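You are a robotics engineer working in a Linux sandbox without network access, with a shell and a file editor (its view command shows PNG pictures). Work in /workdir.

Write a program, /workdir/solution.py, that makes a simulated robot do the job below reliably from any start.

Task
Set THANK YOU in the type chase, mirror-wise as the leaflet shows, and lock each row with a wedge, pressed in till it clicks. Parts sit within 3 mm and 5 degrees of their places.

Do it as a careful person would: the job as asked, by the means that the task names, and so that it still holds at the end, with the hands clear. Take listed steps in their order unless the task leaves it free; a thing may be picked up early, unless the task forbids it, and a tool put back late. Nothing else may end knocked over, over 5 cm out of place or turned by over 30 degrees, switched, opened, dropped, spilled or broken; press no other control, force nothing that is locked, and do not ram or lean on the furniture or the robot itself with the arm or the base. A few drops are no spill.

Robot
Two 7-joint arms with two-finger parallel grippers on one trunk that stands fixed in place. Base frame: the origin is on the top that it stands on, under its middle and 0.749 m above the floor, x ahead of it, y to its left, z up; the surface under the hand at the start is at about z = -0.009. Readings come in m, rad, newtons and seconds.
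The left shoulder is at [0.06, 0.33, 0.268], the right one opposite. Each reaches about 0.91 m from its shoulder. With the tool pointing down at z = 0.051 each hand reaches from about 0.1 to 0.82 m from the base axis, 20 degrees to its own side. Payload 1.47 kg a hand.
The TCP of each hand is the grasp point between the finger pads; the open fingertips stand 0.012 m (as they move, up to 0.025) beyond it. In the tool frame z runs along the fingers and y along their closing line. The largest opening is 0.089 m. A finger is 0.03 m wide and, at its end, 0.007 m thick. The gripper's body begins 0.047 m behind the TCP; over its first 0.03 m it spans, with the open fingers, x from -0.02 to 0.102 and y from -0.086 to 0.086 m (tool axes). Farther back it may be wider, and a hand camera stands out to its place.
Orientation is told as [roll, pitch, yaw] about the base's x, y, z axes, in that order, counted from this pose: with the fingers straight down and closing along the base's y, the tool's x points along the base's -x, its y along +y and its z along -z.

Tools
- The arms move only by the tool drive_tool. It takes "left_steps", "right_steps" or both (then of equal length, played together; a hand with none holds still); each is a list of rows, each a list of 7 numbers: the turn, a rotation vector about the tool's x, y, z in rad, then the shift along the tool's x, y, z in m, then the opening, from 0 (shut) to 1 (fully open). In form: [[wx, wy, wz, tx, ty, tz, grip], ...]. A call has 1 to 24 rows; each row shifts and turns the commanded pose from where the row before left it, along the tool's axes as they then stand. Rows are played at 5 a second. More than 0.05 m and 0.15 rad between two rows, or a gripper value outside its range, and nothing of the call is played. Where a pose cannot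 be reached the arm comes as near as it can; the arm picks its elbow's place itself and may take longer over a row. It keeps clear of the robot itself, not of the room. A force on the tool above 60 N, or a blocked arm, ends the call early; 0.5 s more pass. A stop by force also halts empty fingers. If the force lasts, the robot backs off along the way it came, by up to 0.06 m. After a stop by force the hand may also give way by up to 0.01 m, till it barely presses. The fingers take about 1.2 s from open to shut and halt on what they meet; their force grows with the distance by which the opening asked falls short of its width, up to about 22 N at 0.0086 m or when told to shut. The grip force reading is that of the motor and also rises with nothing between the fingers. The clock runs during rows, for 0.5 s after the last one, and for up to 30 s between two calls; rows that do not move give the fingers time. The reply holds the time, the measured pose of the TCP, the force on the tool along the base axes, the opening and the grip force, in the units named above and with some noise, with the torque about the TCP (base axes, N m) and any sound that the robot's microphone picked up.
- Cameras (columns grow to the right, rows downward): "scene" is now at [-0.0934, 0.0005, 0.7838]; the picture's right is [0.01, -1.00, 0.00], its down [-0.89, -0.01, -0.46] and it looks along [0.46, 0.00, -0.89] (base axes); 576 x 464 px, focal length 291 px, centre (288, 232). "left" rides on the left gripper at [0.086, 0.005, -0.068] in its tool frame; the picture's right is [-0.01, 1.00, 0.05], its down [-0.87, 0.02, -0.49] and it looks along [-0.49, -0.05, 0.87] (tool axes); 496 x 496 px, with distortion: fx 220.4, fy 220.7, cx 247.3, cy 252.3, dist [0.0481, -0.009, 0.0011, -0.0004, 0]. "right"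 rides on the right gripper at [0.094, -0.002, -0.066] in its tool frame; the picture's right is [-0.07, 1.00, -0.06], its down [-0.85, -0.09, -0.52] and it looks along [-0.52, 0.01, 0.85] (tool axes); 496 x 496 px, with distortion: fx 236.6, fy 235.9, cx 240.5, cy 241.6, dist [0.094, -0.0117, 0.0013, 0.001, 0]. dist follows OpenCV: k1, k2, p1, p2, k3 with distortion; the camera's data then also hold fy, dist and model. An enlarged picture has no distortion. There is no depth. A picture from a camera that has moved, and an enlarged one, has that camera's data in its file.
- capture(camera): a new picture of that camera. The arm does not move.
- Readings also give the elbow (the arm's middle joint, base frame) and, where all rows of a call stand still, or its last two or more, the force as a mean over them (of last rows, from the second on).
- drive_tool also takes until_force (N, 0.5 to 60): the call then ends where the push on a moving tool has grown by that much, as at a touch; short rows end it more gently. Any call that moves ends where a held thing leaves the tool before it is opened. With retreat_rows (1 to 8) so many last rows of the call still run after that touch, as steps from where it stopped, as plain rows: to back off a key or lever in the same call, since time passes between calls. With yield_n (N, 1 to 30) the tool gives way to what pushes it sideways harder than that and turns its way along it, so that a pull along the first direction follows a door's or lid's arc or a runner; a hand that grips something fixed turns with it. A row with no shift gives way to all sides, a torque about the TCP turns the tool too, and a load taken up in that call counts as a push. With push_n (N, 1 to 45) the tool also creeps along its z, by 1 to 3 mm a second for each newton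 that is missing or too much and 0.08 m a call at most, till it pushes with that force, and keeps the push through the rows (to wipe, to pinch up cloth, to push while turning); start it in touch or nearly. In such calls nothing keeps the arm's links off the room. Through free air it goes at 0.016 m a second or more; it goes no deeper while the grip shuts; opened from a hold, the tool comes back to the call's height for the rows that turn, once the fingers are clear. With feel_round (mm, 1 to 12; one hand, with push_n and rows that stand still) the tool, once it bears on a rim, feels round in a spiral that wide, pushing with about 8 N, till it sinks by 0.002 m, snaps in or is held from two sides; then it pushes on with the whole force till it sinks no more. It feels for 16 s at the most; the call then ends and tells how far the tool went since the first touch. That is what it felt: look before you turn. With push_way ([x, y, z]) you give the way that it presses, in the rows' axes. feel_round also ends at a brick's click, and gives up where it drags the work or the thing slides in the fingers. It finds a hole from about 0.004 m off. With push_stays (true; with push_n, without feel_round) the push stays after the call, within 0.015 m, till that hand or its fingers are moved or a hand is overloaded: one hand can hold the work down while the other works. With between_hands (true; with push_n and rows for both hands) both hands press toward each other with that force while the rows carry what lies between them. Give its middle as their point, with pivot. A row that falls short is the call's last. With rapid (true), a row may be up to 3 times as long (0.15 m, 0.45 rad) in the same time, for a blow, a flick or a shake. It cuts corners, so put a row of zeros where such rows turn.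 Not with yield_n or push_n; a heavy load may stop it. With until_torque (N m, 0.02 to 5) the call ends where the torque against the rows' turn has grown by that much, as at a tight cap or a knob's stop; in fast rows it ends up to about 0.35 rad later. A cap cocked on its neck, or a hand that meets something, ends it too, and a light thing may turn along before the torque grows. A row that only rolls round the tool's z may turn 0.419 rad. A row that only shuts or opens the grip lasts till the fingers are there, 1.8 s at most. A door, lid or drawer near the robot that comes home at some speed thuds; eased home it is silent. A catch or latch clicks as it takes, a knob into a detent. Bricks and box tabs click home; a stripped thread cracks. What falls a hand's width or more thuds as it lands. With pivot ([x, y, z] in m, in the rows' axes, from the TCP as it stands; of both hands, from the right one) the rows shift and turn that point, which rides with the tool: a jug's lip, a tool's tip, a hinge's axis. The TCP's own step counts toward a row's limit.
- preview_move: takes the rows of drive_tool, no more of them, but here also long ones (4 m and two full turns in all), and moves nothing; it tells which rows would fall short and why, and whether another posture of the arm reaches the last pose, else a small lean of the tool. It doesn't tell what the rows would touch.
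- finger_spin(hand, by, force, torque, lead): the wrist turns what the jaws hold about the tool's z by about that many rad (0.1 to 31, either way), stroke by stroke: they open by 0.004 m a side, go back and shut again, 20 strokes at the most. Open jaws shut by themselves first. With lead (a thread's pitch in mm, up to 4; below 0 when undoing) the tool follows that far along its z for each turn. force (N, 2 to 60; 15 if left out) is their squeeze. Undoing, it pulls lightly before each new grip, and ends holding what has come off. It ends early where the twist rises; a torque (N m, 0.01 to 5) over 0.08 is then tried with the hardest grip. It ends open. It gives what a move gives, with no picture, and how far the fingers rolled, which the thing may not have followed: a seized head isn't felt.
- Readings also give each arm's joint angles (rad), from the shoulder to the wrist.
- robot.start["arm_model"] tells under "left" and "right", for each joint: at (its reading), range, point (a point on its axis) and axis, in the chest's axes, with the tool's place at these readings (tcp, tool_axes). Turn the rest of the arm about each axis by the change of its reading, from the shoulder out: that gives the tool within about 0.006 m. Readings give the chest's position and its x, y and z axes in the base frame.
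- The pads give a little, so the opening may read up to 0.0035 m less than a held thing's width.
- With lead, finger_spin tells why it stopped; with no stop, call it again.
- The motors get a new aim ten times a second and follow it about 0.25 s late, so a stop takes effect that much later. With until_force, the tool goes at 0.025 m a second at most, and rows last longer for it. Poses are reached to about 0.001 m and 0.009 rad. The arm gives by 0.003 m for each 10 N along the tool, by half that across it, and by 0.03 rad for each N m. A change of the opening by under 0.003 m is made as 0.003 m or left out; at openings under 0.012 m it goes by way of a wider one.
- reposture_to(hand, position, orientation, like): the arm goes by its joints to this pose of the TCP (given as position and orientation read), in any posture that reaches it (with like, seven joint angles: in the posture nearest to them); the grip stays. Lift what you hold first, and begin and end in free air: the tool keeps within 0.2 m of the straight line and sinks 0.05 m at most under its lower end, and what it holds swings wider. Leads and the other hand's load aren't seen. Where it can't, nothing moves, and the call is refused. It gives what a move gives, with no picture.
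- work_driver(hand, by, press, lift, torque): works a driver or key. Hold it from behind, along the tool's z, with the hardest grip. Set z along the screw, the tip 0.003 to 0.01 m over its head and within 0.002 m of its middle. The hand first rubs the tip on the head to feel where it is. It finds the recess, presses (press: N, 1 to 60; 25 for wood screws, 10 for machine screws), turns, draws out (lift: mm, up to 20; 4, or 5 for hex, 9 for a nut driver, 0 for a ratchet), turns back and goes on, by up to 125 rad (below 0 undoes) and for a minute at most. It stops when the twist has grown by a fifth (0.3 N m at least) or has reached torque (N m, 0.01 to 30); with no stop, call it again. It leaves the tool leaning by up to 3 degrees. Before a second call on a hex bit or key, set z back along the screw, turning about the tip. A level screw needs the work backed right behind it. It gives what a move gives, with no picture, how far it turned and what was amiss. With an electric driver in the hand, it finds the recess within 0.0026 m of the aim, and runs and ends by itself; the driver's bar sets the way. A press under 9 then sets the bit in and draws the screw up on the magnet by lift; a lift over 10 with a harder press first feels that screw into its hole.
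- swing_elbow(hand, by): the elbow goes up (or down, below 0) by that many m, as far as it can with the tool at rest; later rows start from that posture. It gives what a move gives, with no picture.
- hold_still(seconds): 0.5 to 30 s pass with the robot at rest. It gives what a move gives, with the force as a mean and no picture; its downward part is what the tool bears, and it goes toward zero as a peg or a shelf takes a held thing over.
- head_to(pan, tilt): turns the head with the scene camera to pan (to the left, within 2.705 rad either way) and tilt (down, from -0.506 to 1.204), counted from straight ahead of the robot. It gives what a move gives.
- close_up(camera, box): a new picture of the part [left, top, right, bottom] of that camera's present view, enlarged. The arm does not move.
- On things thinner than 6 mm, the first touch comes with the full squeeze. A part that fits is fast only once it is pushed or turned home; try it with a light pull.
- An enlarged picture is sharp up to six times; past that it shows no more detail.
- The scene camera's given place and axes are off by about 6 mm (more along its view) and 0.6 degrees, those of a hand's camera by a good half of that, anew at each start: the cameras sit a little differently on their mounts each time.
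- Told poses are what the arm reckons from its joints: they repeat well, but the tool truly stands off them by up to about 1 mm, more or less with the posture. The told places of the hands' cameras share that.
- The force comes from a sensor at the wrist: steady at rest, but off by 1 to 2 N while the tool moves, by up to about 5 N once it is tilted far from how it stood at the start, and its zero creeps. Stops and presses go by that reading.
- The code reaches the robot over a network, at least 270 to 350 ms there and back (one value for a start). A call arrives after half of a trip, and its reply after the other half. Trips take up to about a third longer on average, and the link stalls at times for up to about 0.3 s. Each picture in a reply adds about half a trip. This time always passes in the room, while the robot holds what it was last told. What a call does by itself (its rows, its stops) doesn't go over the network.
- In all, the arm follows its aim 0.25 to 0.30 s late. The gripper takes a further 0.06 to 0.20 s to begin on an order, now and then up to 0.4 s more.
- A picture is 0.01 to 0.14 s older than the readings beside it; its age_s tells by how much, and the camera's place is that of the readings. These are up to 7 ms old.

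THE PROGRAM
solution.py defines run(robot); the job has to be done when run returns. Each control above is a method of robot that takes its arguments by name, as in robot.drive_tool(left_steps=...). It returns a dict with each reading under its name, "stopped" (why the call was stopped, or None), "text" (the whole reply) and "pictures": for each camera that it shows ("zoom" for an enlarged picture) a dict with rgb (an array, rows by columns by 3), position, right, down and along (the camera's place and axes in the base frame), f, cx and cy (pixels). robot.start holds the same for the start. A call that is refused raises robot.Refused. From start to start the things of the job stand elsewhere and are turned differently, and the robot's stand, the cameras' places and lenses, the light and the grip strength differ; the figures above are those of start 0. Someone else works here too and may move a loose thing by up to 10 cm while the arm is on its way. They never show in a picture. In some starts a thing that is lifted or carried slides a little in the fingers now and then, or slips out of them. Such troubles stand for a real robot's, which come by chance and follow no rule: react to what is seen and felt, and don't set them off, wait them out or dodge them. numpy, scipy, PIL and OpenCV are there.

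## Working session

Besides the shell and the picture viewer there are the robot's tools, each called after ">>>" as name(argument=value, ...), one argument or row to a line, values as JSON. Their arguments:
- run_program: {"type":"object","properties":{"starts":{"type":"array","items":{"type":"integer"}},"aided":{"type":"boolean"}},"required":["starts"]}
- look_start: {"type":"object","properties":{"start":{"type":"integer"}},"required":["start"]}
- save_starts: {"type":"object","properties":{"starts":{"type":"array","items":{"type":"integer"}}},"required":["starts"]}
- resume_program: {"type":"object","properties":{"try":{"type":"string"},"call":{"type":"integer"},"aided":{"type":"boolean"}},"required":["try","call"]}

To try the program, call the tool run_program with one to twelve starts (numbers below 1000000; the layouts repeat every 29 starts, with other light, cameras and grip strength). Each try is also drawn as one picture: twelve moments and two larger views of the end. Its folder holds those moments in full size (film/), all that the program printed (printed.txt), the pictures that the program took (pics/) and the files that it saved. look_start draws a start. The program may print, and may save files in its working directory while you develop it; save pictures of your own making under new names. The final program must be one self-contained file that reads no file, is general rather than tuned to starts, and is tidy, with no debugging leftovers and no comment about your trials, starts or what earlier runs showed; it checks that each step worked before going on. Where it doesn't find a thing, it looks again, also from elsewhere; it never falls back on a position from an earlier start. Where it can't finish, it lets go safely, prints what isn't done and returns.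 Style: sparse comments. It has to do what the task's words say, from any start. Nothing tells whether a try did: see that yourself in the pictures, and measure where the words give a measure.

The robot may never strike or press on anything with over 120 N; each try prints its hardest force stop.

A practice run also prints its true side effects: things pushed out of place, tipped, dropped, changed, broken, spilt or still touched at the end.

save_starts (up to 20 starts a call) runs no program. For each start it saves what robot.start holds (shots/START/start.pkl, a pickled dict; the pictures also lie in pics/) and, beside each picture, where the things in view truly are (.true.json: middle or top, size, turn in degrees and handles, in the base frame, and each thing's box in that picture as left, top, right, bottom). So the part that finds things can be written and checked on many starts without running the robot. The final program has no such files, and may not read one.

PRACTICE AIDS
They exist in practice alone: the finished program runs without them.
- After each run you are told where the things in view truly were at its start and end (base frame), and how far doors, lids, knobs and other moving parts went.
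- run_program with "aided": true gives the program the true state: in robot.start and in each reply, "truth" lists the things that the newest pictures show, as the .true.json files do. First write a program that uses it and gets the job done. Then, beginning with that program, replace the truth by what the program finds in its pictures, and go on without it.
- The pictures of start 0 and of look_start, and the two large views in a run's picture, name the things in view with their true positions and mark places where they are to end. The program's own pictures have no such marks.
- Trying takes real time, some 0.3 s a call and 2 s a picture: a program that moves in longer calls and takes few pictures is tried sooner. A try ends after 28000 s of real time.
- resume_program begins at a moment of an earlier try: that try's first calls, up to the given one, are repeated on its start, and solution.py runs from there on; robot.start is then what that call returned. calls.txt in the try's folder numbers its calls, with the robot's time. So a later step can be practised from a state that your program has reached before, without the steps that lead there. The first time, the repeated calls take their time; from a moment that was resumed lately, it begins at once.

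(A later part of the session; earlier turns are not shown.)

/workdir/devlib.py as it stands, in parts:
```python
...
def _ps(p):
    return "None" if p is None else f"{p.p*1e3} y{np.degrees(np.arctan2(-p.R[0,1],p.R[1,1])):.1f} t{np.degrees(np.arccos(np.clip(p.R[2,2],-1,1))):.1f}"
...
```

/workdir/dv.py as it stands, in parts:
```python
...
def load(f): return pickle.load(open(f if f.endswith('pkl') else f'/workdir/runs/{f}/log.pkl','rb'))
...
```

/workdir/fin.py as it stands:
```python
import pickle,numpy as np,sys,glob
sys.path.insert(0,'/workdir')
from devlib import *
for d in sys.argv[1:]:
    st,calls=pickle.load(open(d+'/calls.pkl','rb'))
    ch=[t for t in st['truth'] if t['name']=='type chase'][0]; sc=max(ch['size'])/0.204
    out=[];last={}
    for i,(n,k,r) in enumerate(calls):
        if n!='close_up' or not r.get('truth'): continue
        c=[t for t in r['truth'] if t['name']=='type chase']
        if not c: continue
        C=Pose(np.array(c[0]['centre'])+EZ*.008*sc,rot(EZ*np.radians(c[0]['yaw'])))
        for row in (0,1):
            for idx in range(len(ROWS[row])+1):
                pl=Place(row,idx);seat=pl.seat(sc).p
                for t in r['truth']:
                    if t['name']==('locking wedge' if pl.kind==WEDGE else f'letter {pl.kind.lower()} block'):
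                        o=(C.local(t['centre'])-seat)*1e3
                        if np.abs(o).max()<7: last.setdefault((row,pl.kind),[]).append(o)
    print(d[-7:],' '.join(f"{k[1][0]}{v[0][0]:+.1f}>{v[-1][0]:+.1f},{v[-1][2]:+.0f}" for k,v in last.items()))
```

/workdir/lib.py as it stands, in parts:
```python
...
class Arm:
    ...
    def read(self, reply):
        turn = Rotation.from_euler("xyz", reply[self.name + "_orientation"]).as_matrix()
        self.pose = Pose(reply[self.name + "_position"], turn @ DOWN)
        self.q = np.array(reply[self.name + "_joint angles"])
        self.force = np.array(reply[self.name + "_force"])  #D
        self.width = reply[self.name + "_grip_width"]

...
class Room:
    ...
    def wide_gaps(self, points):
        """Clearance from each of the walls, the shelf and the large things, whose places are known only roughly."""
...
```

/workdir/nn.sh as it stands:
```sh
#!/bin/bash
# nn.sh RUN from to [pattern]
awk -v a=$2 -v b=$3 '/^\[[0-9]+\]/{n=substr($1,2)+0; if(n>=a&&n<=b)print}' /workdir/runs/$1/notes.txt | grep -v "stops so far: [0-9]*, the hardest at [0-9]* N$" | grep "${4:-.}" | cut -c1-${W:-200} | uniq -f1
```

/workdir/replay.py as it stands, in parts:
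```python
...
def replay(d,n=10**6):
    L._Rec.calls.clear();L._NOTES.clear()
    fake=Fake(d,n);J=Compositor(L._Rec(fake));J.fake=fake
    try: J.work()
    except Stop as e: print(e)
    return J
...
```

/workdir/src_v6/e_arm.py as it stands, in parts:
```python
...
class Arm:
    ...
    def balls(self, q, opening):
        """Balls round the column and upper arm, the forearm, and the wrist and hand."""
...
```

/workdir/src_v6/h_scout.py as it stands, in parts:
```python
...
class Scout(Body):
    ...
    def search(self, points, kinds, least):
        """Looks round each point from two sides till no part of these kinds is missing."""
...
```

>>> run_program(
  starts=[23,52,81,110],
  aided=true,
)

```text
start 23: the program ran to its end; ended at 859 s after 459 calls; force stops 0; side effects: none; picture: runs/029_start23/film.png
truly, at the start (base frame, m): type chase middle [0.32, 0.027, 0.006], turned 91.0 degrees; letter t block middle [0.468, -0.117, 0.014], turned -82.0 degrees; letter h block middle [0.302, -0.17, 0.018], turned -77.0 degrees; letter a block middle [0.341, -0.296, 0.018], turned -129.0 degrees; letter n block middle [0.481, 0.318, 0.018], turned 66.0 degrees; letter k block middle [0.465, -0.196, 0.018], turned 94.0 degrees; letter y block middle [0.461, 0.246, 0.018], turned -1.0 degrees; letter o block middle [0.31, 0.282, 0.018], turned -138.0 degrees; letter u block middle [0.41, 0.204, 0.018], turned 67.0 degrees; locking wedge middle [0.406, 0.357, 0.01], turned 121.0 degrees; locking wedge middle [0.4, -0.312, 0.011], turned -97.0 degrees; type leaflet middle [0.642, -0.006, 0.13], turned -93.0 degrees; left type board middle [0.385, 0.261, 0.002], turned -92.0 degrees; right type board middle [0.367, -0.212,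 0.002], turned -97.0 degrees; yellow star t-shirt middle [0.49, 0.501, 0.033], its own corners (two of the hem, then the upper outer ends) [[0.491, 0.421, 0.003], [0.486, 0.494, 0.003], [0.59, 0.546, 0.003], [0.411, 0.449, 0.003]], the middle of its top edge [0.516, 0.584, 0.007], 21% lying open; shirt basket middle [0.499, 0.497, 0.038], turned -2.0 degrees
truly, at the end (base frame, m): type chase middle [0.32, 0.027, 0.006], turned 91.0 degrees; letter t block middle [0.289, 0.099, 0.017], turned 91.0 degrees; letter h block middle [0.29, 0.071, 0.017], turned -89.0 degrees; letter a block middle [0.29, 0.038, 0.017], turned 91.0 degrees; letter n block middle [0.29, 0.005, 0.017], turned 90.0 degrees; letter k block middle [0.291, -0.027, 0.017], turned 91.0 degrees; letter y block middle [0.35, 0.062, 0.017], turned 91.0 degrees; letter o block middle [0.35, 0.03, 0.017], turned 91.0 degrees; letter u block middle [0.35, 0.003, 0.017], turned 90.0 degrees; locking wedge middle [0.351, -0.019, 0.015], turned -89.0 degrees; locking wedge middle [0.291, -0.053, 0.015], turned 91.0 degrees; left type board middle [0.385, 0.261, 0.002], turned -92.0 degrees; yellow star t-shirt middle [0.49, 0.501, 0.033], its own corners (two of the hem, then the upper outer ends) [[0.491, 0.421, 0.003], [0.486, 0.494, 0.003], [0.59, 0.546, 0.003], [0.411, 0.449, 0.003]], the middle of its top edge [0.516, 0.584, 0.007], 21% lying open; right type board middle [0.367, -0.212, 0.002], turned -97.0 degrees; shirt basket middle [0.499, 0.497, 0.038], turned -2.0 degrees
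THANK YOU is set and both rows are locked.
calls 459 cpu 61 troubles ['[355] TROUBLE the right arm did not arrive: stopped (right hand): the ']

start 52: the program ran to its end; ended at 805 s after 419 calls; force stops 0; side effects: none; picture: runs/029_start52/film.png
truly, at the start (base frame, m): type chase middle [0.32, 0.027, 0.006], turned 91.0 degrees; letter t block middle [0.468, -0.117, 0.014], turned -82.0 degrees; letter h block middle [0.302, -0.17, 0.018], turned -77.0 degrees; letter a block middle [0.341, -0.296, 0.018], turned -129.0 degrees; letter n block middle [0.481, 0.318, 0.018], turned 66.0 degrees; letter k block middle [0.465, -0.196, 0.018], turned 94.0 degrees; letter y block middle [0.461, 0.246, 0.018], turned -1.0 degrees; letter o block middle [0.311, 0.282, 0.018], turned -138.0 degrees; letter u block middle [0.41, 0.204, 0.018], turned 67.0 degrees; locking wedge middle [0.406, 0.357, 0.01], turned 108.0 degrees; locking wedge middle [0.4, -0.309, 0.012], turned -97.0 degrees; right type board middle [0.367, -0.213, 0.002], turned -97.0 degrees; type leaflet middle [0.642, -0.006, 0.13], turned -93.0 degrees; left type board middle [0.385, 0.261, 0.002], turned -92.0 degrees; yellow star t-shirt middle [0.49, 0.501, 0.033], its own corners (two of the hem, then the upper outer ends) [[0.491, 0.421, 0.003], [0.486, 0.494, 0.003], [0.59, 0.546, 0.003], [0.411, 0.449, 0.003]], the middle of its top edge [0.516, 0.584, 0.007], 21% lying open; shirt basket middle [0.499, 0.497, 0.038], turned -2.0 degrees
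truly, at the end (base frame, m): type chase middle [0.32, 0.027, 0.006], turned 91.0 degrees; letter t block middle [0.289, 0.099, 0.017], turned 91.0 degrees; letter h block middle [0.289, 0.07, 0.017], turned -89.0 degrees; letter a block middle [0.29, 0.038, 0.017], turned 91.0 degrees; letter n block middle [0.29, 0.005, 0.017], turned 91.0 degrees; letter k block middle [0.29, -0.027, 0.017], turned 91.0 degrees; letter y block middle [0.35, 0.062, 0.017], turned 90.0 degrees; letter o block middle [0.351, 0.03, 0.017], turned -90.0 degrees; letter u block middle [0.35, 0.003, 0.017], turned 91.0 degrees; locking wedge middle [0.351, -0.019, 0.015], turned -89.0 degrees; locking wedge middle [0.291, -0.053, 0.015], turned 90.0 degrees; left type board middle [0.385, 0.261, 0.002], turned -92.0 degrees; yellow star t-shirt middle [0.49, 0.501, 0.033], its own corners (two of the hem, then the upper outer ends) [[0.491, 0.421, 0.003], [0.486, 0.494, 0.003], [0.59, 0.546, 0.003], [0.411, 0.449, 0.003]], the middle of its top edge [0.516, 0.584, 0.007], 21% lying open; right type board middle [0.367, -0.213, 0.002], turned -97.0 degrees; shirt basket middle [0.499, 0.497, 0.038], turned -2.0 degrees
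THANK YOU is set and both rows are locked.
calls 419 cpu 40 troubles ['[224] TROUBLE the wedge is not in the fingers', '[296] TROUBLE the O is not in the fingers', '[344] TROUBLE the wedge is not in the fingers', '[366] TROUBLE the fingers met something on the way to the wedge']

start 81: the program ran to its end; ended at 756 s after 390 calls; force stops 0; side effects: none; picture: runs/029_start81/film.png
truly, at the start (base frame, m): type chase middle [0.32, 0.027, 0.006], turned 91.0 degrees; letter t block middle [0.468, -0.117, 0.014], turned -86.0 degrees; letter h block middle [0.302, -0.17, 0.018], turned -77.0 degrees; letter a block middle [0.341, -0.296, 0.018], turned -129.0 degrees; letter n block middle [0.481, 0.318, 0.018], turned 66.0 degrees; letter k block middle [0.465, -0.196, 0.018], turned 94.0 degrees; letter y block middle [0.461, 0.246, 0.018], turned -1.0 degrees; letter o block middle [0.31, 0.282, 0.018], turned -138.0 degrees; letter u block middle [0.41, 0.204, 0.018], turned 67.0 degrees; locking wedge middle [0.406, 0.357, 0.01], turned 108.0 degrees; locking wedge middle [0.4, -0.315, 0.01], turned -97.0 degrees; left type board middle [0.385, 0.261, 0.002], turned -92.0 degrees; right type board middle [0.367, -0.212, 0.002], turned -97.0 degrees; type leaflet middle [0.642, -0.006, 0.13], turned -93.0 degrees; yellow star t-shirt middle [0.49, 0.501, 0.033], its own corners (two of the hem, then the upper outer ends) [[0.491, 0.421, 0.003], [0.486, 0.494, 0.003], [0.59, 0.546, 0.003], [0.411, 0.449, 0.003]], the middle of its top edge [0.516, 0.584, 0.007], 21% lying open; shirt basket middle [0.499, 0.497, 0.038], turned -2.0 degrees
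truly, at the end (base frame, m): type chase middle [0.32, 0.027, 0.006], turned 91.0 degrees; letter t block middle [0.289, 0.099, 0.017], turned 91.0 degrees; letter h block middle [0.289, 0.071, 0.017], turned -89.0 degrees; letter a block middle [0.29, 0.038, 0.017], turned 91.0 degrees; letter n block middle [0.289, 0.005, 0.017], turned 91.0 degrees; letter k block middle [0.29, -0.027, 0.017], turned 90.0 degrees; letter y block middle [0.35, 0.062, 0.017], turned 91.0 degrees; letter o block middle [0.35, 0.03, 0.017], turned -89.0 degrees; letter u block middle [0.351, 0.003, 0.017], turned 91.0 degrees; locking wedge middle [0.351, -0.019, 0.015], turned 91.0 degrees; locking wedge middle [0.29, -0.053, 0.015], turned 91.0 degrees; left type board middle [0.385, 0.261, 0.002], turned -92.0 degrees; yellow star t-shirt middle [0.49, 0.501, 0.033], its own corners (two of the hem, then the upper outer ends) [[0.491, 0.421, 0.003], [0.486, 0.494, 0.003], [0.59, 0.546, 0.003], [0.411, 0.449, 0.003]], the middle of its top edge [0.516, 0.584, 0.007], 21% lying open; right type board middle [0.367, -0.212, 0.002], turned -97.0 degrees; shirt basket middle [0.499, 0.497, 0.038], turned -2.0 degrees
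THANK YOU is set and both rows are locked.
calls 390 cpu 34 troubles ['[274] TROUBLE the O is not in the fingers']

start 110: the program ran to its end; ended at 738 s after 385 calls; force stops 0; side effects: none; picture: runs/029_start110/film.png
truly, at the start (base frame, m): type chase middle [0.32, 0.027, 0.006], turned 91.0 degrees; letter t block middle [0.468, -0.117, 0.014], turned -85.0 degrees; letter h block middle [0.302, -0.17, 0.018], turned -77.0 degrees; letter a block middle [0.341, -0.296, 0.018], turned -129.0 degrees; letter n block middle [0.481, 0.318, 0.018], turned 66.0 degrees; letter k block middle [0.465, -0.196, 0.018], turned 94.0 degrees; letter y block middle [0.461, 0.246, 0.018], turned -1.0 degrees; letter o block middle [0.31, 0.282, 0.018], turned -138.0 degrees; letter u block middle [0.41, 0.204, 0.018], turned 67.0 degrees; locking wedge middle [0.406, 0.357, 0.01], turned 121.0 degrees; locking wedge middle [0.4, -0.311, 0.011], turned -97.0 degrees; left type board middle [0.385, 0.261, 0.002], turned -92.0 degrees; right type board middle [0.367, -0.212, 0.002], turned -97.0 degrees; type leaflet middle [0.642, -0.006, 0.13], turned -93.0 degrees
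truly, at the end (base frame, m): type chase middle [0.32, 0.027, 0.006], turned 91.0 degrees; letter t block middle [0.289, 0.099, 0.017], turned 91.0 degrees; letter h block middle [0.289, 0.071, 0.017], turned -89.0 degrees; letter a block middle [0.29, 0.038, 0.017], turned 91.0 degrees; letter n block middle [0.29, 0.005, 0.017], turned 91.0 degrees; letter k block middle [0.29, -0.027, 0.017], turned 91.0 degrees; letter y block middle [0.35, 0.062, 0.017], turned 91.0 degrees; letter o block middle [0.35, 0.03, 0.017], turned 91.0 degrees; letter u block middle [0.351, 0.004, 0.017], turned 91.0 degrees; locking wedge middle [0.351, -0.019, 0.015], turned 90.0 degrees; locking wedge middle [0.29, -0.053, 0.015], turned 91.0 degrees; left type board middle [0.385, 0.261, 0.002], turned -92.0 degrees; yellow star t-shirt middle [0.49, 0.501, 0.033], its own corners (two of the hem, then the upper outer ends) [[0.491, 0.421, 0.003], [0.486, 0.494, 0.003], [0.59, 0.546, 0.003], [0.411, 0.449, 0.003]], the middle of its top edge [0.516, 0.584, 0.007], 21% lying open; right type board middle [0.367, -0.212, 0.002], turned -97.0 degrees; shirt basket middle [0.499, 0.497, 0.038], turned -2.0 degrees
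THANK YOU is set and both rows are locked.
calls 385 cpu 31 troubles []
```

```bash
cd /workdir; python3 fin.py runs/029* | cut -c1-200; grep -h "leeway [1-9]" runs/029*/notes.txt | cut -c1-150; grep -h "TROUBLE" runs/029_start23/notes.txt | cut -c1-250; W=190 ./nn.sh 029_start23 345 366 | head -30; cat runs/029_start23/calls.txt | sed -n 353,357p
```

```text
tart110 T-0.2>-0.2,+1 H-0.2>+0.8,+1 A+0.1>+0.1,+1 N+0.2>+0.2,+1 K+0.5>+0.5,+1 w+0.2>+0.2,+0 Y-0.0>-0.0,+1 O-0.3>-0.3,+1 U+0.3>+0.3,+1 w+0.0>-1.0,+0
start23 T-0.2>-0.2,+1 H-0.2>+0.8,+1 A+0.1>+0.1,+1 N+0.2>+0.2,+1 K+0.5>+0.5,+1 w+0.2>+0.2,+0 Y-0.0>-0.0,+1 O-0.3>-0.3,+1 U-1.6>-0.6,+1 w+0.0>-1.0,+0
start52 T-0.2>-0.2,+1 H-0.2>-0.2,+1 A+0.1>+0.1,+1 N+0.2>+0.2,+1 K+0.5>+0.5,+1 w+0.2>+0.2,+0 Y-0.0>-0.0,+1 O-1.3>-0.3,+1 U-0.6>-0.6,+1 w-1.0>-1.0,+0
start81 T-0.2>-0.2,+1 H-0.2>+0.8,+1 A+0.1>+0.1,+1 N+0.2>+0.3,+1 K+0.5>+0.5,+1 w+0.2>+0.2,+0 Y-0.0>-0.0,+1 O-0.3>-0.3,+1 U-0.7>-0.7,+1 w+0.0>-1.0,+0
[306] MOVE wedge left put 6.63 pick 4.11 lean 13.38 -> [361.89 -58.78  22.91] y150.7 t90.0 leeway 5.00
[309] MOVE wedge left put 6.66 pick 4.15 lean 36.78 -> [361.89 -58.78  22.91] y150.7 t90.0 leeway 5.00
[337] MOVE wedge left put 6.24 pick 3.82 lean 34.61 -> [361.8  -59.49  22.97] y-149.4 t90.0 leeway 5.00
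[317] MOVE wedge left put 6.10 pick 3.63 lean 35.09 -> [361.17 -58.81  22.31] y-29.5 t90.0 leeway 10.00
[355] TROUBLE the right arm did not arrive: stopped (right hand): the arm was blocked; the commanded pose is now the measured one
[347]   lump wedge [301.4  144.48  18.01] y-95.0 t90.9 0.85
[349]   lump wedge [124.74 259.51  11.02] y50.9 t101.5 0.80
[351]   lump wedge [  36.4  -255.85   11.01] y-174.7 t98.3 0.71
[354] reposture_to 660.60 the right upper arm leant on something, up to 42 N | stopped (right hand): the arm was blocked; the commanded pose is now the measured one
[355] TROUBLE the right arm did not arrive: stopped (right hand): the arm was blocked; the commanded pose is now the measured one
[364] outline [549.     0.14  -1.99] y-92.8 t0.0 0.58
[364] outline [358.7  393.68  -1.99] y-92.1 t0.0 0.32
[364] outline [ 205.31 -568.15   -1.99] y-90.0 t0.0 0.20
[364]   letter H [289.1   70.55  16.88] y-88.2 t2.5
[364]   letter A [289.39  38.69  16.79] y91.6 t3.9
[364]   letter N [289.93   5.7   16.87] y-89.4 t3.8
[364]   letter T [288.92  99.48  16.84] y91.9 t2.3
[364]   letter O [349.81  30.11  16.91] y-88.5 t0.5
[364]   letter Y [355.58  62.62  26.5 ] y82.4 t62.0
[364]   letter K [290.34 -26.9   16.94] y91.6 t2.4
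[364]   letter U [349.78   2.19  16.91] y90.5 t2.0
353 658.2 s reposture_to
354 660.6 s reposture_to
355 663.0 s reposture_to
356 665.1 s reposture_to
357 666.4 s head_to
```

```bash
cd /workdir; W=150 ./nn.sh 029_start23 300 346 | head -30;  W=150 ./nn.sh 029_start23 365 400 | head -20; cat > /tmp/a.py <<'E'
import sys; sys.path.insert(0,'/workdir')
from replay import *
J=replay('029_start23',352)
r=J.room;P=J.planner;C=J.fake.calls
np.set_printoptions(precision=3)
print('wall',L._ps(r.wall),'leaflet',L._ps(r.leaflet))
for i in range(349,357):
    n,k,rep=C[i]
    print(i+1,n,{a:np.round(b,3) if a!='hand' and a!='camera' else b for a,b in k.items()}, rep.get('right_joint angles'),rep.get('right_elbow'))
arm=J.arms['right'];q=np.array(C[353][2]['right_joint angles'])
for name,b in zip(('upper','fore','hand'),arm.balls(q,arm.width)):
    g=r.wide_gaps(b[:,:3])-b[:,3];print(name,g.min(1))
u,f,h=arm.balls(q,arm.width);print(u[-6:]);print(f)
print(C[353][2]['text'][-500:])
E
python3 /tmp/a.py; sed -n 88,111p src/e_arm.py
```

```text
[306]   lump wedge [410.75 366.44  11.02] y-119.0 t155.7 0.77
[321]   letter K [288.74 -25.85  14.32] y91.3 t4.5
[327]   letter A [288.39  35.98  14.34] y90.7 t6.5
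[327]   letter H [288.39  69.66  14.8 ] y-89.7 t3.2
[327]   letter T [286.24  99.9   13.12] y90.3 t12.2
[329]   letter T [296.7  106.18   6.07] y89.6 t6.1
[329]   letter H [294.27  74.38  10.78] y-90.1 t6.1
[329]   letter A [297.61  43.54   5.3 ] y91.7 t10.4
[336]   letter O [345.7   35.32  22.67] y-16.5 t47.9
[336]   letter N [291.05   5.28  17.14] y-87.1 t3.7
[338]   letter O [360.77  31.69  18.31] y4.3 t73.3
[338]   letter Y [349.16  61.95  18.8 ] y90.3 t1.9
[338]   letter H [289.05  71.82  18.86] y-89.3 t3.1
[338]   letter T [288.19  98.4   19.04] y90.5 t6.7
[373]   lump wedge [122.94 256.23  11.02] y88.1 t104.2 0.79
[375]   lump wedge [410.68 366.46  11.01] y61.1 t155.8 0.78
[383]    options [('wedge', -88.27, 0.3), ('wedge', 117.66, 0.77), ('wedge', 117.66, 0.77), ('wedge', 117.59, 0.77), ('wedge', 117.59, 0.77)]
[383]    options [('wedge', 117.53, 0.77), ('wedge', 56.49, 0.63), ('wedge', 56.49, 0.63), ('wedge', 117.53, 0.77)]
[383]   examined wedge [406.24 356.79  10.54] y-112.7 t99.2 [1. 0. 0.] 0.77 [0.13 0.97]
[383] MOVE wedge left put 7.30 pick 4.75 lean 23.17 -> [361.6  -59.96  22.88] y-119.6 t90.0 leeway 0.00
[389]   refit wedge [405.85 355.7    8.01] y-114.0 t97.6 0.69 moved [-0.39 -1.09 -2.53]
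[392] gripped 37.60 36.77 [0.  0.  0.1] [-0.02 -0.46  0.76]
[396] held [ 0.47  0.16 -1.11] 0.00 0.91
[398] put [ 0.65 -0.3  -0.82] [-0.7  0.1 -0.6]
[400] MOVE wedge left put 0.88 pick 0.47 lean 60.16 -> [361.6  -59.96  26.12] y-119.6 t0.0 leeway 0.00
end
wall [ 205.829 -570.171   -1.991] y-89.3 t0.0 leaflet [549.051   1.143  -1.991] y-93.0 t0.0
350 reposture_to {'hand': 'left', 'position': array([0.188, 0.249, 0.123]), 'orientation': array([ 0.   , -0.3  ,  3.142]), 'like': array([ 0.397, -0.853,  0.   ,  2.997,  0.119,  1.277,  0.346])} [-0.182, -0.75, -0.007, 2.604, -0.005, 1.29, -0.183] [-0.099, -0.301, 0.518]
351 close_up {'camera': 'left', 'box': array([194, 192, 305, 302])} None None
352 reposture_to {'hand': 'left', 'position': array([0.32, 0.38, 0.25]), 'orientation': array([0.   , 0.   , 3.142]), 'like': array([-0.189, -0.752,  0.   ,  2.606,  0.   ,  1.288, -0.189])} [-0.182, -0.75, -0.005, 2.604, -0.005, 1.288, -0.183] [-0.099, -0.301, 0.518]
353 reposture_to {'hand': 'right', 'position': array([ 0.146, -0.175,  0.266]), 'orientation': array([ 0.203, -0.796,  2.699]), 'like': array([ 0.389, -0.567,  0.022,  2.536,  0.434,  1.877,  0.739])} [0.377, -0.565, 0.037, 2.532, 0.435, 1.881, 0.735] [-0.0451, -0.3699, 0.5438]
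354 reposture_to {'hand': 'right', 'position': array([-0.014, -0.213,  0.118]), 'orientation': array([-0.   , -0.3  , -1.047]), 'like': array([ 2.123, -0.876,  0.   ,  3.016,  0.009,  1.301,  0.025])} [1.553, -0.764, 0.045, 2.866, 0.157, 1.475, 0.218] [0.055, -0.495, 0.5159]
355 reposture_to {'hand': 'right', 'position': array([ 0.146, -0.174,  0.266]), 'orientation': array([ 0.206, -0.794,  2.702]), 'like': array([ 0.377, -0.565,  0.037,  2.532,  0.435,  1.881,  0.735])} [0.368, -0.565, 0.045, 2.531, 0.436, 1.881, 0.733] [-0.0461, -0.368, 0.5439]
356 reposture_to {'hand': 'right', 'position': array([ 0.32, -0.38,  0.25]), 'orientation': array([0.   , 0.   , 3.142]), 'like': array([-0.191, -0.752,  0.   ,  2.606,  0.   ,  1.288, -0.191])} [-0.183, -0.752, -0.005, 2.606, -0.003, 1.29, -0.187] [-0.0991, -0.3011, 0.5178]
357 head_to {'pan': np.float64(0.0), 'tilt': np.float64(1.05)} [-0.185, -0.752, -0.003, 2.606, -0.005, 1.288, -0.185] [-0.0989, -0.3, 0.518]
upper [0.81  0.358 0.592 0.232 0.704 0.006]
fore [0.668 0.526 0.534 0.169 0.632 0.004]
hand [0.592 0.469 0.628 0.32  0.529 0.332]
[[-0.025 -0.328  0.268  0.055]
 [-0.005 -0.36   0.315  0.055]
 [ 0.016 -0.391  0.361  0.055]
 [ 0.036 -0.422  0.408  0.055]
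 [ 0.056 -0.453  0.454  0.055]
 [ 0.055 -0.495  0.516  0.055]]
[[ 0.053 -0.263  0.47   0.048]
 [ 0.053 -0.307  0.495  0.048]
 [ 0.053 -0.35   0.521  0.048]
 [ 0.052 -0.393  0.546  0.048]
 [ 0.125 -0.494  0.518  0.058]
 [ 0.113 -0.164  0.403  0.04 ]]
4, 0.0]
right_grip_width: 0.0428
right_grip_force: 0.1
right_joint angles: [1.553, -0.764, 0.045, 2.866, 0.157, 1.475, 0.218]
right_elbow: [0.055, -0.495, 0.5159]
the right upper arm leant on something, up to 42 N
chest position: [0.0001, 0.0002, 0.2681]
chest axes: [[1.0, 0.0, 0.0], [0.0, 1.0, 0.0], [0.0, 0.0, 1.0]]
head pan, tilt: [0.002, 1.051]
hardest press of base, trunk or arm so far: 38 N
stops so far: 1
stopped (right hand): the arm was blocked; the commanded pose is now the measured one
        for _ in range(22):
            pose, points, axes = self.forward(q)
            error = np.r_[goal.p - pose.p, 0.2 * cv2.Rodrigues(goal.R @ pose.R.T)[0].ravel()]
            if np.linalg.norm(error) < 1e-4:
                q[[4, 6]] = wrap(q[[4, 6]])
                return q if np.all((q > self.limits[:, 0] + 0.06) & (q < self.limits[:, 1] - 0.06)) else None
            J = np.hstack([np.cross(axes, pose.p - points), 0.2 * axes]).T * (1, 1, 0, 1, 1, 1, 1)
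            step = J.T @ np.linalg.solve(J @ J.T + 1e-4 * np.eye(6), error)
            q += step * min(1, 0.5 / np.abs(step).max())
        return None

    def postures(self, goal):
        """Ways to reach a pose, the elbow-up one first, as (awkwardness, joint angles)."""
        reach = goal.p - self.points[0]
        if np.linalg.norm(goal((0, 0, -0.247)) - self.points[0]) > 0.72:
            return
        heading = -SIDE[self.name] * np.arctan2(reach[1], reach[0])
        ways = [(0, 0, 0), (0.5, 0.6, 0), (0.5, -0.6, 0)]
        if np.hypot(*reach[:2]) < 0.26:
            ways += [(3, roll, np.pi) for roll in (0.3, -0.3, 0.7, -0.7)]
        for awkward, roll, wrist in ways:
            seed = np.array([heading - roll, -0.2, roll, 2.6, wrist, 0.74 * np.cos(wrist), 0])
            pose, _, axes = self.forward(seed)
            twist = pose.R.T @ goal.R
```

View /workdir/runs/029_start23/film.png

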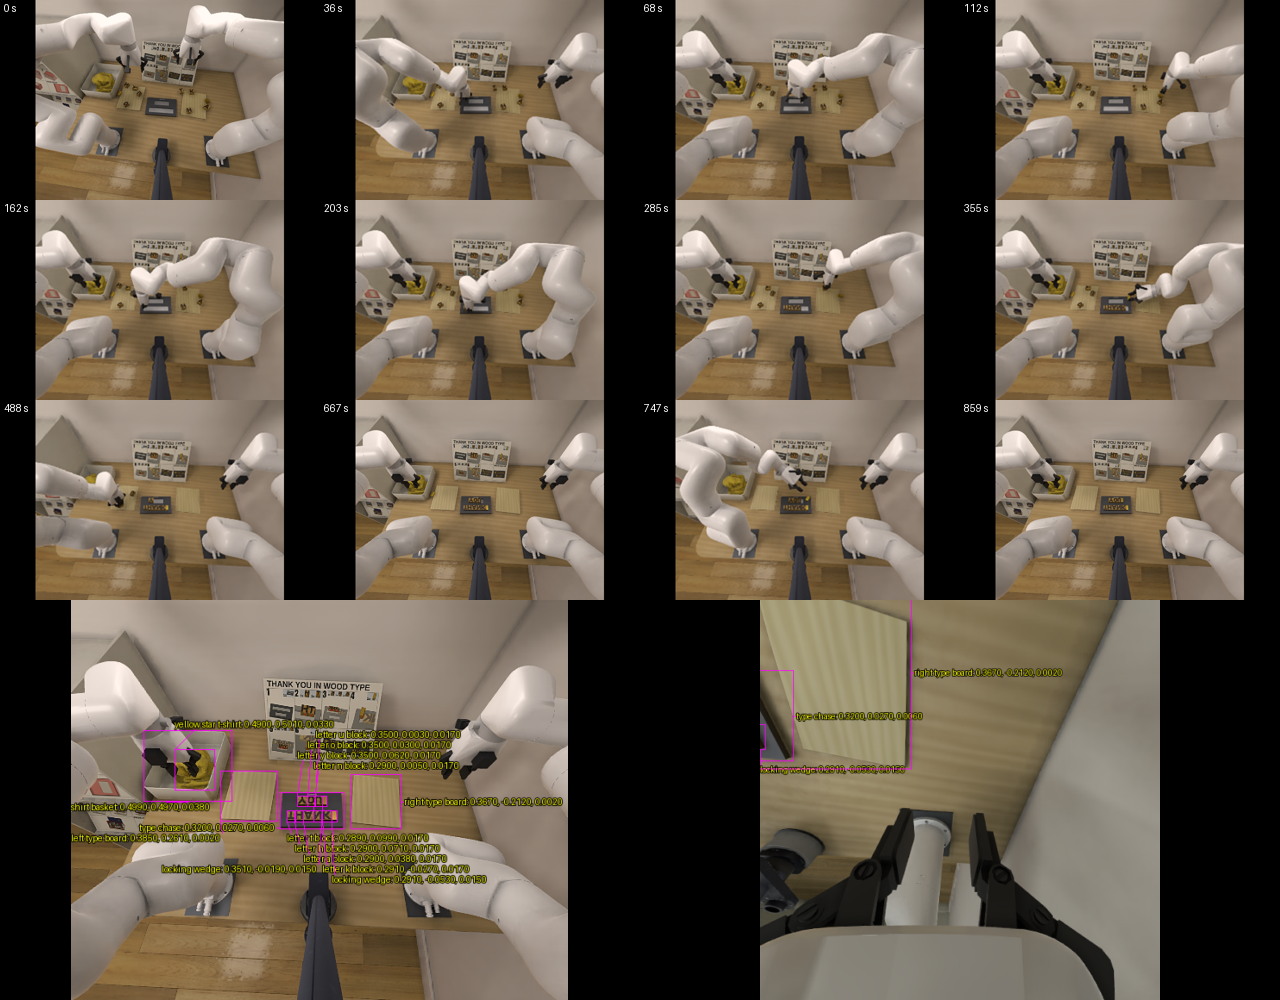

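```bash
cd /workdir; sed -n 90,132p src/h_scout.py; sed -n 286,394p src/h_scout.py; sed -n 60,100p src/d_find.py
```

```text
    def visit(self, point, distance, radius, views=(), arms=None):
        """Takes a hand's camera to a point and gives that arm and its view."""
        bumps = self.bumps
        for _ in range(4):
            arm, reach = self.planner.viewpoint(arms or self.arms.values(), point, distance, [v.pose.p for v in views])
            try:
                self.go(arm, reach)
                return arm, self.look(arm, point, radius)
            except Trouble:
                self.planner.failures += [self.attempt] * 3
                if self.bumps > bumps:
                    raise
        raise Unreachable("no hand could get there to look")

    def scene_views(self):
        self.park(*self.arms.values())
        self.call("head_to", pan=0.0, tilt=1.05)
        lens, self.pictured = self.call("capture", camera="scene")["pictures"]["scene"], self.robot_balls()
        views = [view_of(lens, Pose())]
        for xs, ys in itertools.product(((0.04, 0.3), (0.29, 0.6)), ((-0.5, -0.19), (-0.2, 0.12), (0.11, 0.42))):
            corners = np.array([(x, y, 0) for x in xs for y in ys])
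            views.append(self.close_up("scene", lens, camera_pose(lens), corners, Pose()))
        for view in views:
            view.pose = self.scene_error * view.pose
        return views

    def robot_balls(self):
        return np.vstack([POST[:3]] + [b for arm in self.arms.values() for b in arm.balls(arm.q, arm.width)])

    def behind_robot(self, view, margin):
        hidden = np.zeros(view.valid.shape, np.uint8)
        for ball in self.pictured:
            if view.pose.local(ball[:3])[2] > 0.22:
                centre = view.project(ball[:3]).astype(int).tolist()
                cv2.circle(hidden, centre, int((ball[3] + margin) / view.pixel(ball[:3])), 1, -1)
        return hidden > 0

    def map_room(self, views):
        wide, top = views[0], overhead(views, MAP_LOW, MAP_HIGH, self.room.table, 0.0015)
        self.room.find_large_things(wide, woodiness(wide, robot_white(wide), self.behind_robot(wide, 0.02)))
        self.room.find_flat_spots(top, self.behind_robot(top, 0.03))
        return top


    def spot(self, views, low, high, white):
        """Adds the letters that the views of one standpoint show, and notes lumps that may be other parts."""
        room, z = self.room, self.room.table + BOARD / 2
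        top = overhead(views, low, high, z + 0.02, 0.0007)
        allowed = room.open_ground(top)
        found = find_letters(top, allowed, z + 0.026, room.scale, views if len(views) == 1 else None)
        for letter, pose in {letter: pose for _, letter, pose in sorted(found, key=lambda f: f[0])}.items():
            known = next((part for part in room.parts if part.kind == letter), None)
            note("  letter", letter, _ps(pose))  #D
            if known is None:
                room.parts.append(Part(letter, room.scale, levelled(pose)))
            elif known.seat is None and np.linalg.norm((known.pose.p - pose.p)[:2]) > 0.015:
                known.pose, known.sure = levelled(pose), False
        for part in room.parts:
            allowed &= ~covered(top, part.box.corners(), 4)
        corners = chase_box(room.chase, room.scale).corners()
        warm = np.float32(allowed & covered(top, corners[1::2]) & ((top.smooth(1) - white)[..., 2] > 0.3))
        for kind, uv in itertools.product(self.missing(), peaks_of(cv2.GaussianBlur(warm, (0, 0), 8), 20, 0.6)[:3]):
            note("  warm", top.ground(uv, room.chase.p[2] + 0.012) * 1e3)  #D
            self.suspects.append((0.95, kind, Pose(top.ground(uv, room.chase.p[2] + 0.012))))
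        on_chase = covered(top, corners, 4)
        points = [(point, 0) for point in lumps(top, allowed & ~on_chase, z + 0.009)[:14]]
        points += [(point, 0.1) for point in lumps(top, allowed & on_chase, z + 0.016)[:6]]
        for kind, (point, doubt) in itertools.product(self.missing()[-3:], points):
            pose, support = resting_fit(shape_of(kind, room.scale), top, point, FACES[1::2], [top],
                                        freedom=FREE * (1, 1, 0.05, 1, 1, 1))
            if support > 0.4:
                red, yellow = tint(top, pose, white)
                brass = yellow > 0.4 and yellow - red > 0.26
                score = support + (0.12 if kind == WEDGE else -0.1) * brass - 0.15 * (yellow < 0.25) - doubt
                self.suspects.append((score, kind, pose))

    def follow_up(self, least):
        for score, kind, pose in sorted(self.suspects, key=lambda s: -s[0]):
            seen = self.dismissed + [part.pose.p for part in self.room.parts]
            if score > least and kind in self.missing() and all(np.hypot(*(p - pose.p)[:2]) > 0.022 for p in seen):
                note("  lump", kind, _ps(pose), score)  #D
                self.dismissed.append(pose.p)
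                with contextlib.suppress(Unreachable):
                    self.examine(pose)

    def examine(self, guess):
        """Looks at a thing from three sides to tell whether it is a missing part, and which way up."""
        room, views, guesses = self.room, [], []
        covers = [box for box in self.covers() if box.distance(guess.p) < 0.05]
        shapes = [shape_of(kind, room.scale) for kind in self.missing()]

        def plausible(shape, pose):
            bottom = pose.p[2] - np.abs(pose.R[2]) @ shape.half - room.table
            return (np.linalg.norm((pose.p - guess.p)[:2]) < 0.03 and -0.004 < bottom < 0.036
                    and room.part_gap(np.r_[pose.p, 0.004][None]) > 0)

        for _ in range(3):
            arm, view = self.visit(guess.p, 0.17, 0.05, views)
            views.append(view)
            top = overhead([view], guess.p[:2] - 0.05, guess.p[:2] + 0.05, guess.p[2], 0.0004)
            fits = [(shape, *resting_fit(shape, top, guess.p, [face], [view], covers))
                    for shape in shapes for face in FACES + [guess.R]]
            letters = find_letters(top, top.valid, guess.p[2] + 0.005, room.scale, [view])
            fits += [(shape_of(letter, room.scale), pose, support)
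                     for support, letter, pose in letters if letter in self.missing()]
            fits = [(shape, pose) for shape, pose, support in fits
                    if support > 0.5 and plausible(shape, pose) and tint(view, pose, arm.white)[1] > 0.1]
            guesses += sorted(fits, key=lambda fit: evidence(*fit, [view], covers))[-3:]
            if not guesses:
                return

        def best_of(options):
            for reach in (4 * MM, 2 * MM):
                options = [(s, refine(s, pose, views, reach, covers=covers)[0]) for s, pose in options]
            note("   options", [(s.kind, *np.round(evidence(s, p, views, covers), 2).tolist()) for s, p in options])  #D
            return max(((evidence(*fit, views, covers), *fit) for fit in options), key=lambda rated: rated[0])

        pose = best_of(guesses)[2]
        (_, support), shape, pose = best_of([(s, pose * turn) for s in shapes for turn in [Pose(), *HALF_TURNS]])
        note("  examined", shape.kind, _ps(pose), upper_face(pose), support, tint(view, pose, arm.white))  #D
        if support > 0.68 and plausible(shape, pose):
            part = Part(shape.kind, room.scale, self.settled(shape, pose, pose.p[2], views, covers))
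            part.sure = part.examined = True
            room.parts.append(part)

    def survey(self):
        room, views = self.room, self.scene_views()
        top, white = self.map_room(views), robot_white(views[0])
        _, support = refine(shape_of("chase", room.scale), room.chase, [top], 4 * MM, SLIDING,
                            room.part_boxes(room.chase))
        if support < 0.6 or self.chase_lost:
            room.move_chase(self.seek_chase(views, room.chase.p[2], [room.scale], 0.35)[0])
        self.chase_lost, self.suspects, self.dismissed = False, [], []
        self.spot(views, WORK_LOW, WORK_HIGH, white)

    def scan(self, point, views=()):
        point = np.r_[point[:2], self.room.table + BOARD]
        arm, view = self.visit(point, 0.3, 0.15, views)
        self.spot([view], point[:2] - 0.14, point[:2] + 0.14, arm.white)
        return view

    def search(self, points, kinds, least):
        """Looks round each point from two sides till no part of these kinds is missing."""
        self.follow_up(0.8)
        for point in points:
            views = []
            with contextlib.suppress(Unreachable):
                while len(views) < 2 and set(kinds) & set(self.missing()):
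                    views.append(self.scan(point, views))
                    self.follow_up(0.8)
        if set(kinds) & set(self.missing()):
            self.follow_up(least)

def woodiness(view, white, hidden):
    """1 where the picture has the colour of the wooden top, 0 where it is pale or gaudy, NaN where it is hidden."""
    middle = [(x, y, 0) for x in np.linspace(0.05, 0.45, 15) for y in np.linspace(-0.25, 0.25, 15)]
    warmth = (view.smooth(0.8) - white)[..., 1:].sum(-1) / (colour_at(view, middle) - white)[1:].sum()
    wood = np.where(hidden, np.nan, np.clip(np.minimum(warmth, 2.8 - warmth), 0, 1))
    return np.pad(np.float32(wood[1:-1, 1:-1]), 1, constant_values=np.nan)


def fit_outline(view, wood, lines, guess, span, turn):
    """Places an outline so that its lines have the wooden top on their right and a pale thing on their left."""
    edges = [(point, np.cross(unit((b - a) * (1, 1, 0)), EZ)) for a, b in np.array(list(lines), float)
             for point in np.linspace(a, b, int(np.linalg.norm(b - a) / 0.016) + 2)[1:-1]]
    points, outward = map(np.array, zip(*edges))
    for step, band in ((0.012, 0.016), (0.004, 0.009), (0.001, 0.005)):
        ticks = [np.arange(-reach, reach + 1e-6, step) for reach in span]
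        shifts = np.array([(x, y, 0) for x in ticks[0] for y in ticks[1]]) @ guess.R.T
        fits = []
        for angle in np.arange(-turn, turn + 1e-6, 4 * step):
            pose = guess.moved(turn=EZ * angle)
            right, left = (sample(wood, view.project(pose(points + side * band * outward) + shifts[:, None]))
                           for side in (1, -1))
            contrast = np.nan_to_num(right - left, nan=0.1).mean(1)
            fits.append((contrast.max(), pose.moved(shifts[contrast.argmax()])))
        contrast, guess = max(fits, key=lambda fit: fit[0])
        span, turn = np.minimum(span, 2 * step), 4 * step
    note("outline", _ps(guess), contrast)  #D
    return guess if contrast > 0.17 else None


def whitened(points):
    middle = points.mean(0)
    spread, axes = np.linalg.eigh(np.cov(points.T))
    return middle, axes * np.sqrt(np.maximum(spread, 1e-12)) @ axes.T


@functools.cache
def glyph_signature(letter):
    middle, root = whitened((np.argwhere(glyph_mask(letter))[:, ::-1] - 100) / 4)
    pattern = ndimage.gaussian_filter(on_glyph(letter, middle + POLAR @ root) * 1.0, 0.7, mode=("nearest", "wrap"))
    return middle, root, np.stack([np.roll(pattern, i, 1) for i in range(len(ANGLES))])
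```

```bash
cd /workdir; cat > /tmp/w.py <<'E'
import glob,re,numpy as np,sys,json,pickle
sys.path.insert(0,'/workdir')
B={}
for f in glob.glob('shots/*/pics/*.true.json'):
    for t in json.load(open(f))['things']:
        if t['name']=='shirt basket': B[int(f.split('/')[1])%29]=(*t['centre'][:2],t['yaw'])
B[23]=(.499,.497,-2)
for d in sorted(glob.glob('runs/02[4-9]*'),key=lambda d:int(d.split('start')[1])%29):
    s=int(d.split('start')[1])
    try: n=open(d+'/notes.txt').read()
    except: continue
    if s%29 not in B: continue
    o=[tuple(map(float,m)) for m in re.findall(r'outline \[ *(\S+) +(\S+) +\S+ *\] y(\S+) t\S+ (\S+)',n)]
    w=[x for x in o if x[1]<-400]
    if not w: print(s,'none');continue
    x,y,a,sc=w[-1];bx,by,ba=B[s%29];u=np.array([np.cos(np.radians(ba)),np.sin(np.radians(ba))]);v=np.array([-u[1],u[0]])
    dirw=np.array([np.cos(np.radians(a+90)),np.sin(np.radians(a+90))])
    print(s,f'y{y:.0f} da{a+90-ba:.1f} sc{sc}',[round(1e3*((np.array([x,y])/1e3+dirw*t-(bx,by))@v)) for t in(-.1,.3)],end=' | ')
E
python3 /tmp/w.py
```

```text
145 y-691 da1.7 sc0.24 [-1078, -1066] | 87 y-697 da0.5 sc0.24 [-1082, -1078] | 88 y-548 da0.2 sc0.21 [-1071, -1069] | 59 y-554 da0.2 sc0.28 [-1077, -1075] | 117 y-553 da0.2 sc0.22 [-1076, -1074] | 89 y-605 da-0.1 sc0.2 [-1075, -1076] | 91 y-613 da0.6 sc0.26 [-1075, -1070] | 92 y-683 da-0.2 sc0.26 [-1072, -1073] | 121 y-697 da0.5 sc0.24 [-1087, -1084] | 121 y-679 da0.0 sc0.25 [-1068, -1068] | 92 y-684 da0.2 sc0.26 [-1074, -1072] | 122 y-633 da2.6 sc0.2 [-1083, -1065] | 35 y-613 da-4.5 sc0.16 [-1051, -1082] | 124 y-734 da-0.1 sc0.32 [-1078, -1078] | 125 y-636 da2.8 sc0.22 [-1084, -1065] | 98 y-607 da-0.5 sc0.2 [-1068, -1072] | 128 y-711 da-0.8 sc0.34 [-1073, -1078] | 102 y-641 da0.4 sc0.21 [-1068, -1066] | 134 y-694 da-0.2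 sc0.24 [-1074, -1076] | 106 y-638 da0.9 sc0.22 [-1079, -1073] | 23 y-561 da-0.8 sc0.19 [-1066, -1072] | 110 y-560 da-1.2 sc0.2 [-1065, -1073] | 23 y-568 da2.0 sc0.2 [-1078, -1064] | 52 y-566 da1.1 sc0.2 [-1075, -1067] | 81 y-567 da1.3 sc0.18 [-1076, -1067] | 
```

```bash
cd /workdir; cat > /tmp/a.py <<'E'
import sys; sys.path.insert(0,'/workdir')
import pickle,cv2,numpy as np
st,C=pickle.load(open('runs/029_start23/calls.pkl','rb'))
ims=[]
for i in list(range(306,310))+list(range(375,390)):
    n,k,r=C[i]
    if n=='close_up': ims.append(cv2.putText(cv2.resize(r['pictures']['zoom']['rgb'][...,::-1],(300,300)),str(i),(5,20),0,.6,(0,255,0)))
cv2.imwrite('/tmp/m.png',np.hstack(ims))
E
python3 /tmp/a.py; grep -n "def covers" -A12 src/h_scout.py; grep -n "def look" -A22 src/*.py | cut -d- -f3-; grep -h "  lump" runs/02[0-9]*/notes.txt | python3 -c "
import sys,re,numpy as np
P=np.array([list(map(float,re.search(r'\] +lump \S+ \[ *(\S+) +(\S+) .* (\S+)$',l).groups())) for l in sys.stdin])
d=np.hypot(P[:,0]-74,abs(P[:,1])-330);print(len(P));print(np.c_[P,d][d<140].round(2).tolist())"
```

```text
247:    def covers(self, part=None):
248-        return [p.box for p in self.room.parts if p is not part] + self.room.frame_boxes()
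249-
250-    def refit(self, part, view):
251-        """Finds a part again near where it was. Tells whether it is there."""
252-        covers = [box for box in self.covers(part) if box.distance(part.pose.p) < 0.04]
253-        pose, support = refine(part.shape, part.pose, [view], covers=covers)
254-        if support < 0.75 or not part.sure:
255-            turned = [part.pose.moved(turn=EZ * a) for a in (-0.2, -0.1, 0, 0.1, 0.2)]
256-            guesses = sweep(part.shape, view, turned, 0.014, 0.002, covers)
257-            guesses = [refine(part.shape, g, [view], 3.5 * MM, covers=covers)[0] for g in guesses]
258-            pose, support = best_fit(part.shape, guesses + [pose], [view], reach=2 * MM, covers=covers)
259-        note("  refit", part.kind, _ps(pose), support, "moved", (pose.p - part.pose.p) * 1e3)  #D
src/e_arm.py:260:    def look(self, arm, point, radius, masked=True):
        if radius is None:
            return None
        pose = arm.pose * arm.mount
        ring = point + radius * np.vstack([pose.R.T[:2], -pose.R.T[:2]])
        view = self.close_up(arm.name, arm.lens, pose, ring, arm.mount_error)
        if masked:
            links = Box(arm.pose * Pose((0, 0, fingertip(arm.width) - 0.06)), (0.016, 0.08, 0.021))
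            for box in finger_boxes(arm.pose, arm.width) + [links]:
                view.valid &= ~covered(view, box.corners(), 3)
        return view


def view_of(picture, error):
    return View(picture["rgb"], camera_pose(picture) * error, picture["f"], (picture["cx"] - 0.5, picture["cy"] - 0.5))
224
[[178.17, 236.93, 0.96, 139.69], [152.81, 284.62, 0.68, 90.94], [168.97, -274.19, 0.86, 110.15], [159.7, -350.0, 0.73, 88.0], [126.4, 400.71, 0.69, 88.01], [123.18, 278.91, 0.67, 70.91], [122.31, -276.78, 0.63, 71.88], [205.24, -296.66, 0.97, 135.41], [115.59, -256.46, 0.83, 84.49], [116.16, -256.27, 0.81, 84.93], [203.64, -296.42, 0.96, 133.92], [120.19, 254.7, 0.81, 88.34], [157.58, -232.58, 0.92, 128.36], [157.36, -231.76, 0.91, 128.84], [151.01, -353.34, 0.74, 80.47], [159.2, -276.68, 0.91, 100.51], [198.53, -293.79, 0.98, 129.69], [161.97, -277.66, 0.92, 102.36], [169.56, -275.06, 0.85, 110.23], [203.65, -295.72, 0.96, 134.11], [177.53, 236.04, 0.99, 139.81], [163.26, -228.68, 0.7, 135.03], [187.28, 393.78, 0.81, 130.0], [133.63, -284.37, 0.73, 75.09], [157.69, -232.89, 0.91, 128.2], [193.94, -271.0, 0.93, 133.67], [124.8, 256.13, 0.78, 89.65], [124.74, 259.51, 0.8, 86.85], [36.4, -255.85, 0.71, 83.14], [122.94, 256.23, 0.79, 88.53]]
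```

View /tmp/m.png

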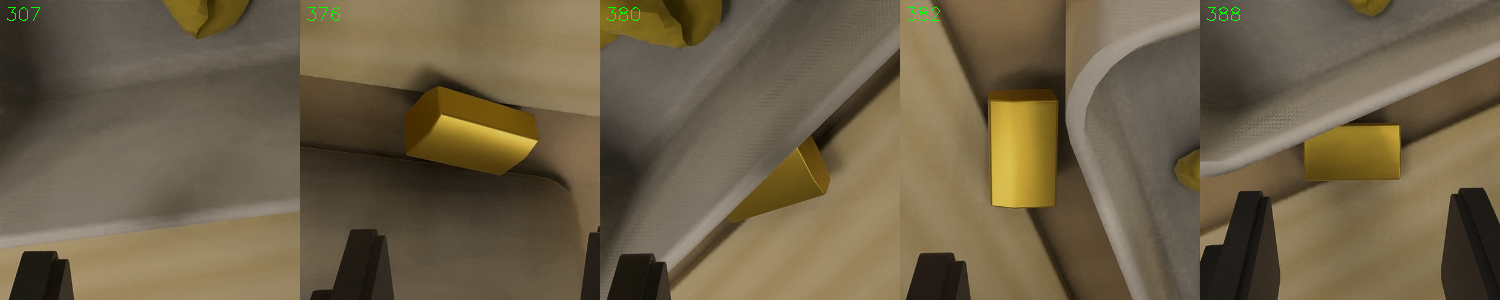

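```bash
cd /workdir; sed -n 259,286p src/h_scout.py; grep -n "class Box" -A24 src/a_head.py | cut -d- -f2-
```

```text
        note("  refit", part.kind, _ps(pose), support, "moved", (pose.p - part.pose.p) * 1e3)  #D
        if support < 0.6:
            return False
        part.pose = self.settled(part.shape, pose, (pose.p[2] + part.pose.p[2]) / 2, [view], covers)
        plain = part.examined or support > 0.74 and tilt_of(pose) < 0.1
        part.sure = part.kind != WEDGE and upright(pose) or part.sure and plain
        return True

    def settled(self, shape, pose, height, views, covers):
        """Pictures tell height poorly: a part that seems to lie flat on a known surface is taken to do so."""
        room, pose = self.room, levelled(pose)
        level = min((top + np.abs(pose.R[2]) @ shape.half for top in room.surfaces(pose.p)),
                    key=lambda z: abs(z - height))
        rise = level - pose.p[2]
        if tilt_of(pose) > 0.01 or abs(rise) > (7 if abs(level - height) < 4 * MM else 5) * MM:
            return pose
        ray = np.mean([unit(view.pose.p - pose.p) for view in views], 0)
        return refine(shape, pose.moved(ray * rise / ray[2]), views, 1.5 * MM, SLIDING, covers)[0]

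    def check_round(self, part, view):
        """Brings a part and the loose ones round it up to date."""
        part.lost = not self.refit(part, view)
        if part.lost:
            raise Trouble(f"the {part.kind} is not where it was")
        for other in self.room.loose:
            if other is not part and view.shows(view.project(other.box.corners())).mean() > 0.7:
                self.refit(other, view)

81:class Box:
    def __init__(self, pose, half):
        self.pose, self.half = pose, np.array(half, float)

    def distance(self, points):
        d = np.abs(self.pose.local(points)) - self.half
        return np.linalg.norm(np.maximum(d, 0), axis=-1) + np.minimum(d.max(-1), 0)

    def corners(self):
        return self.pose(np.array(list(itertools.product((-1, 1), repeat=3))) * self.half)

    def hides(self, points, eye):
        start = self.pose.local(points)
        ray = self.pose.local(eye) - start + 1e-12
        a, b = (-self.half - start) / ray, (self.half - start) / ray
        enter, leave = np.minimum(a, b).max(-1), np.maximum(a, b).min(-1)
        return (enter < leave) & (leave > 0) & (enter < 1)
```

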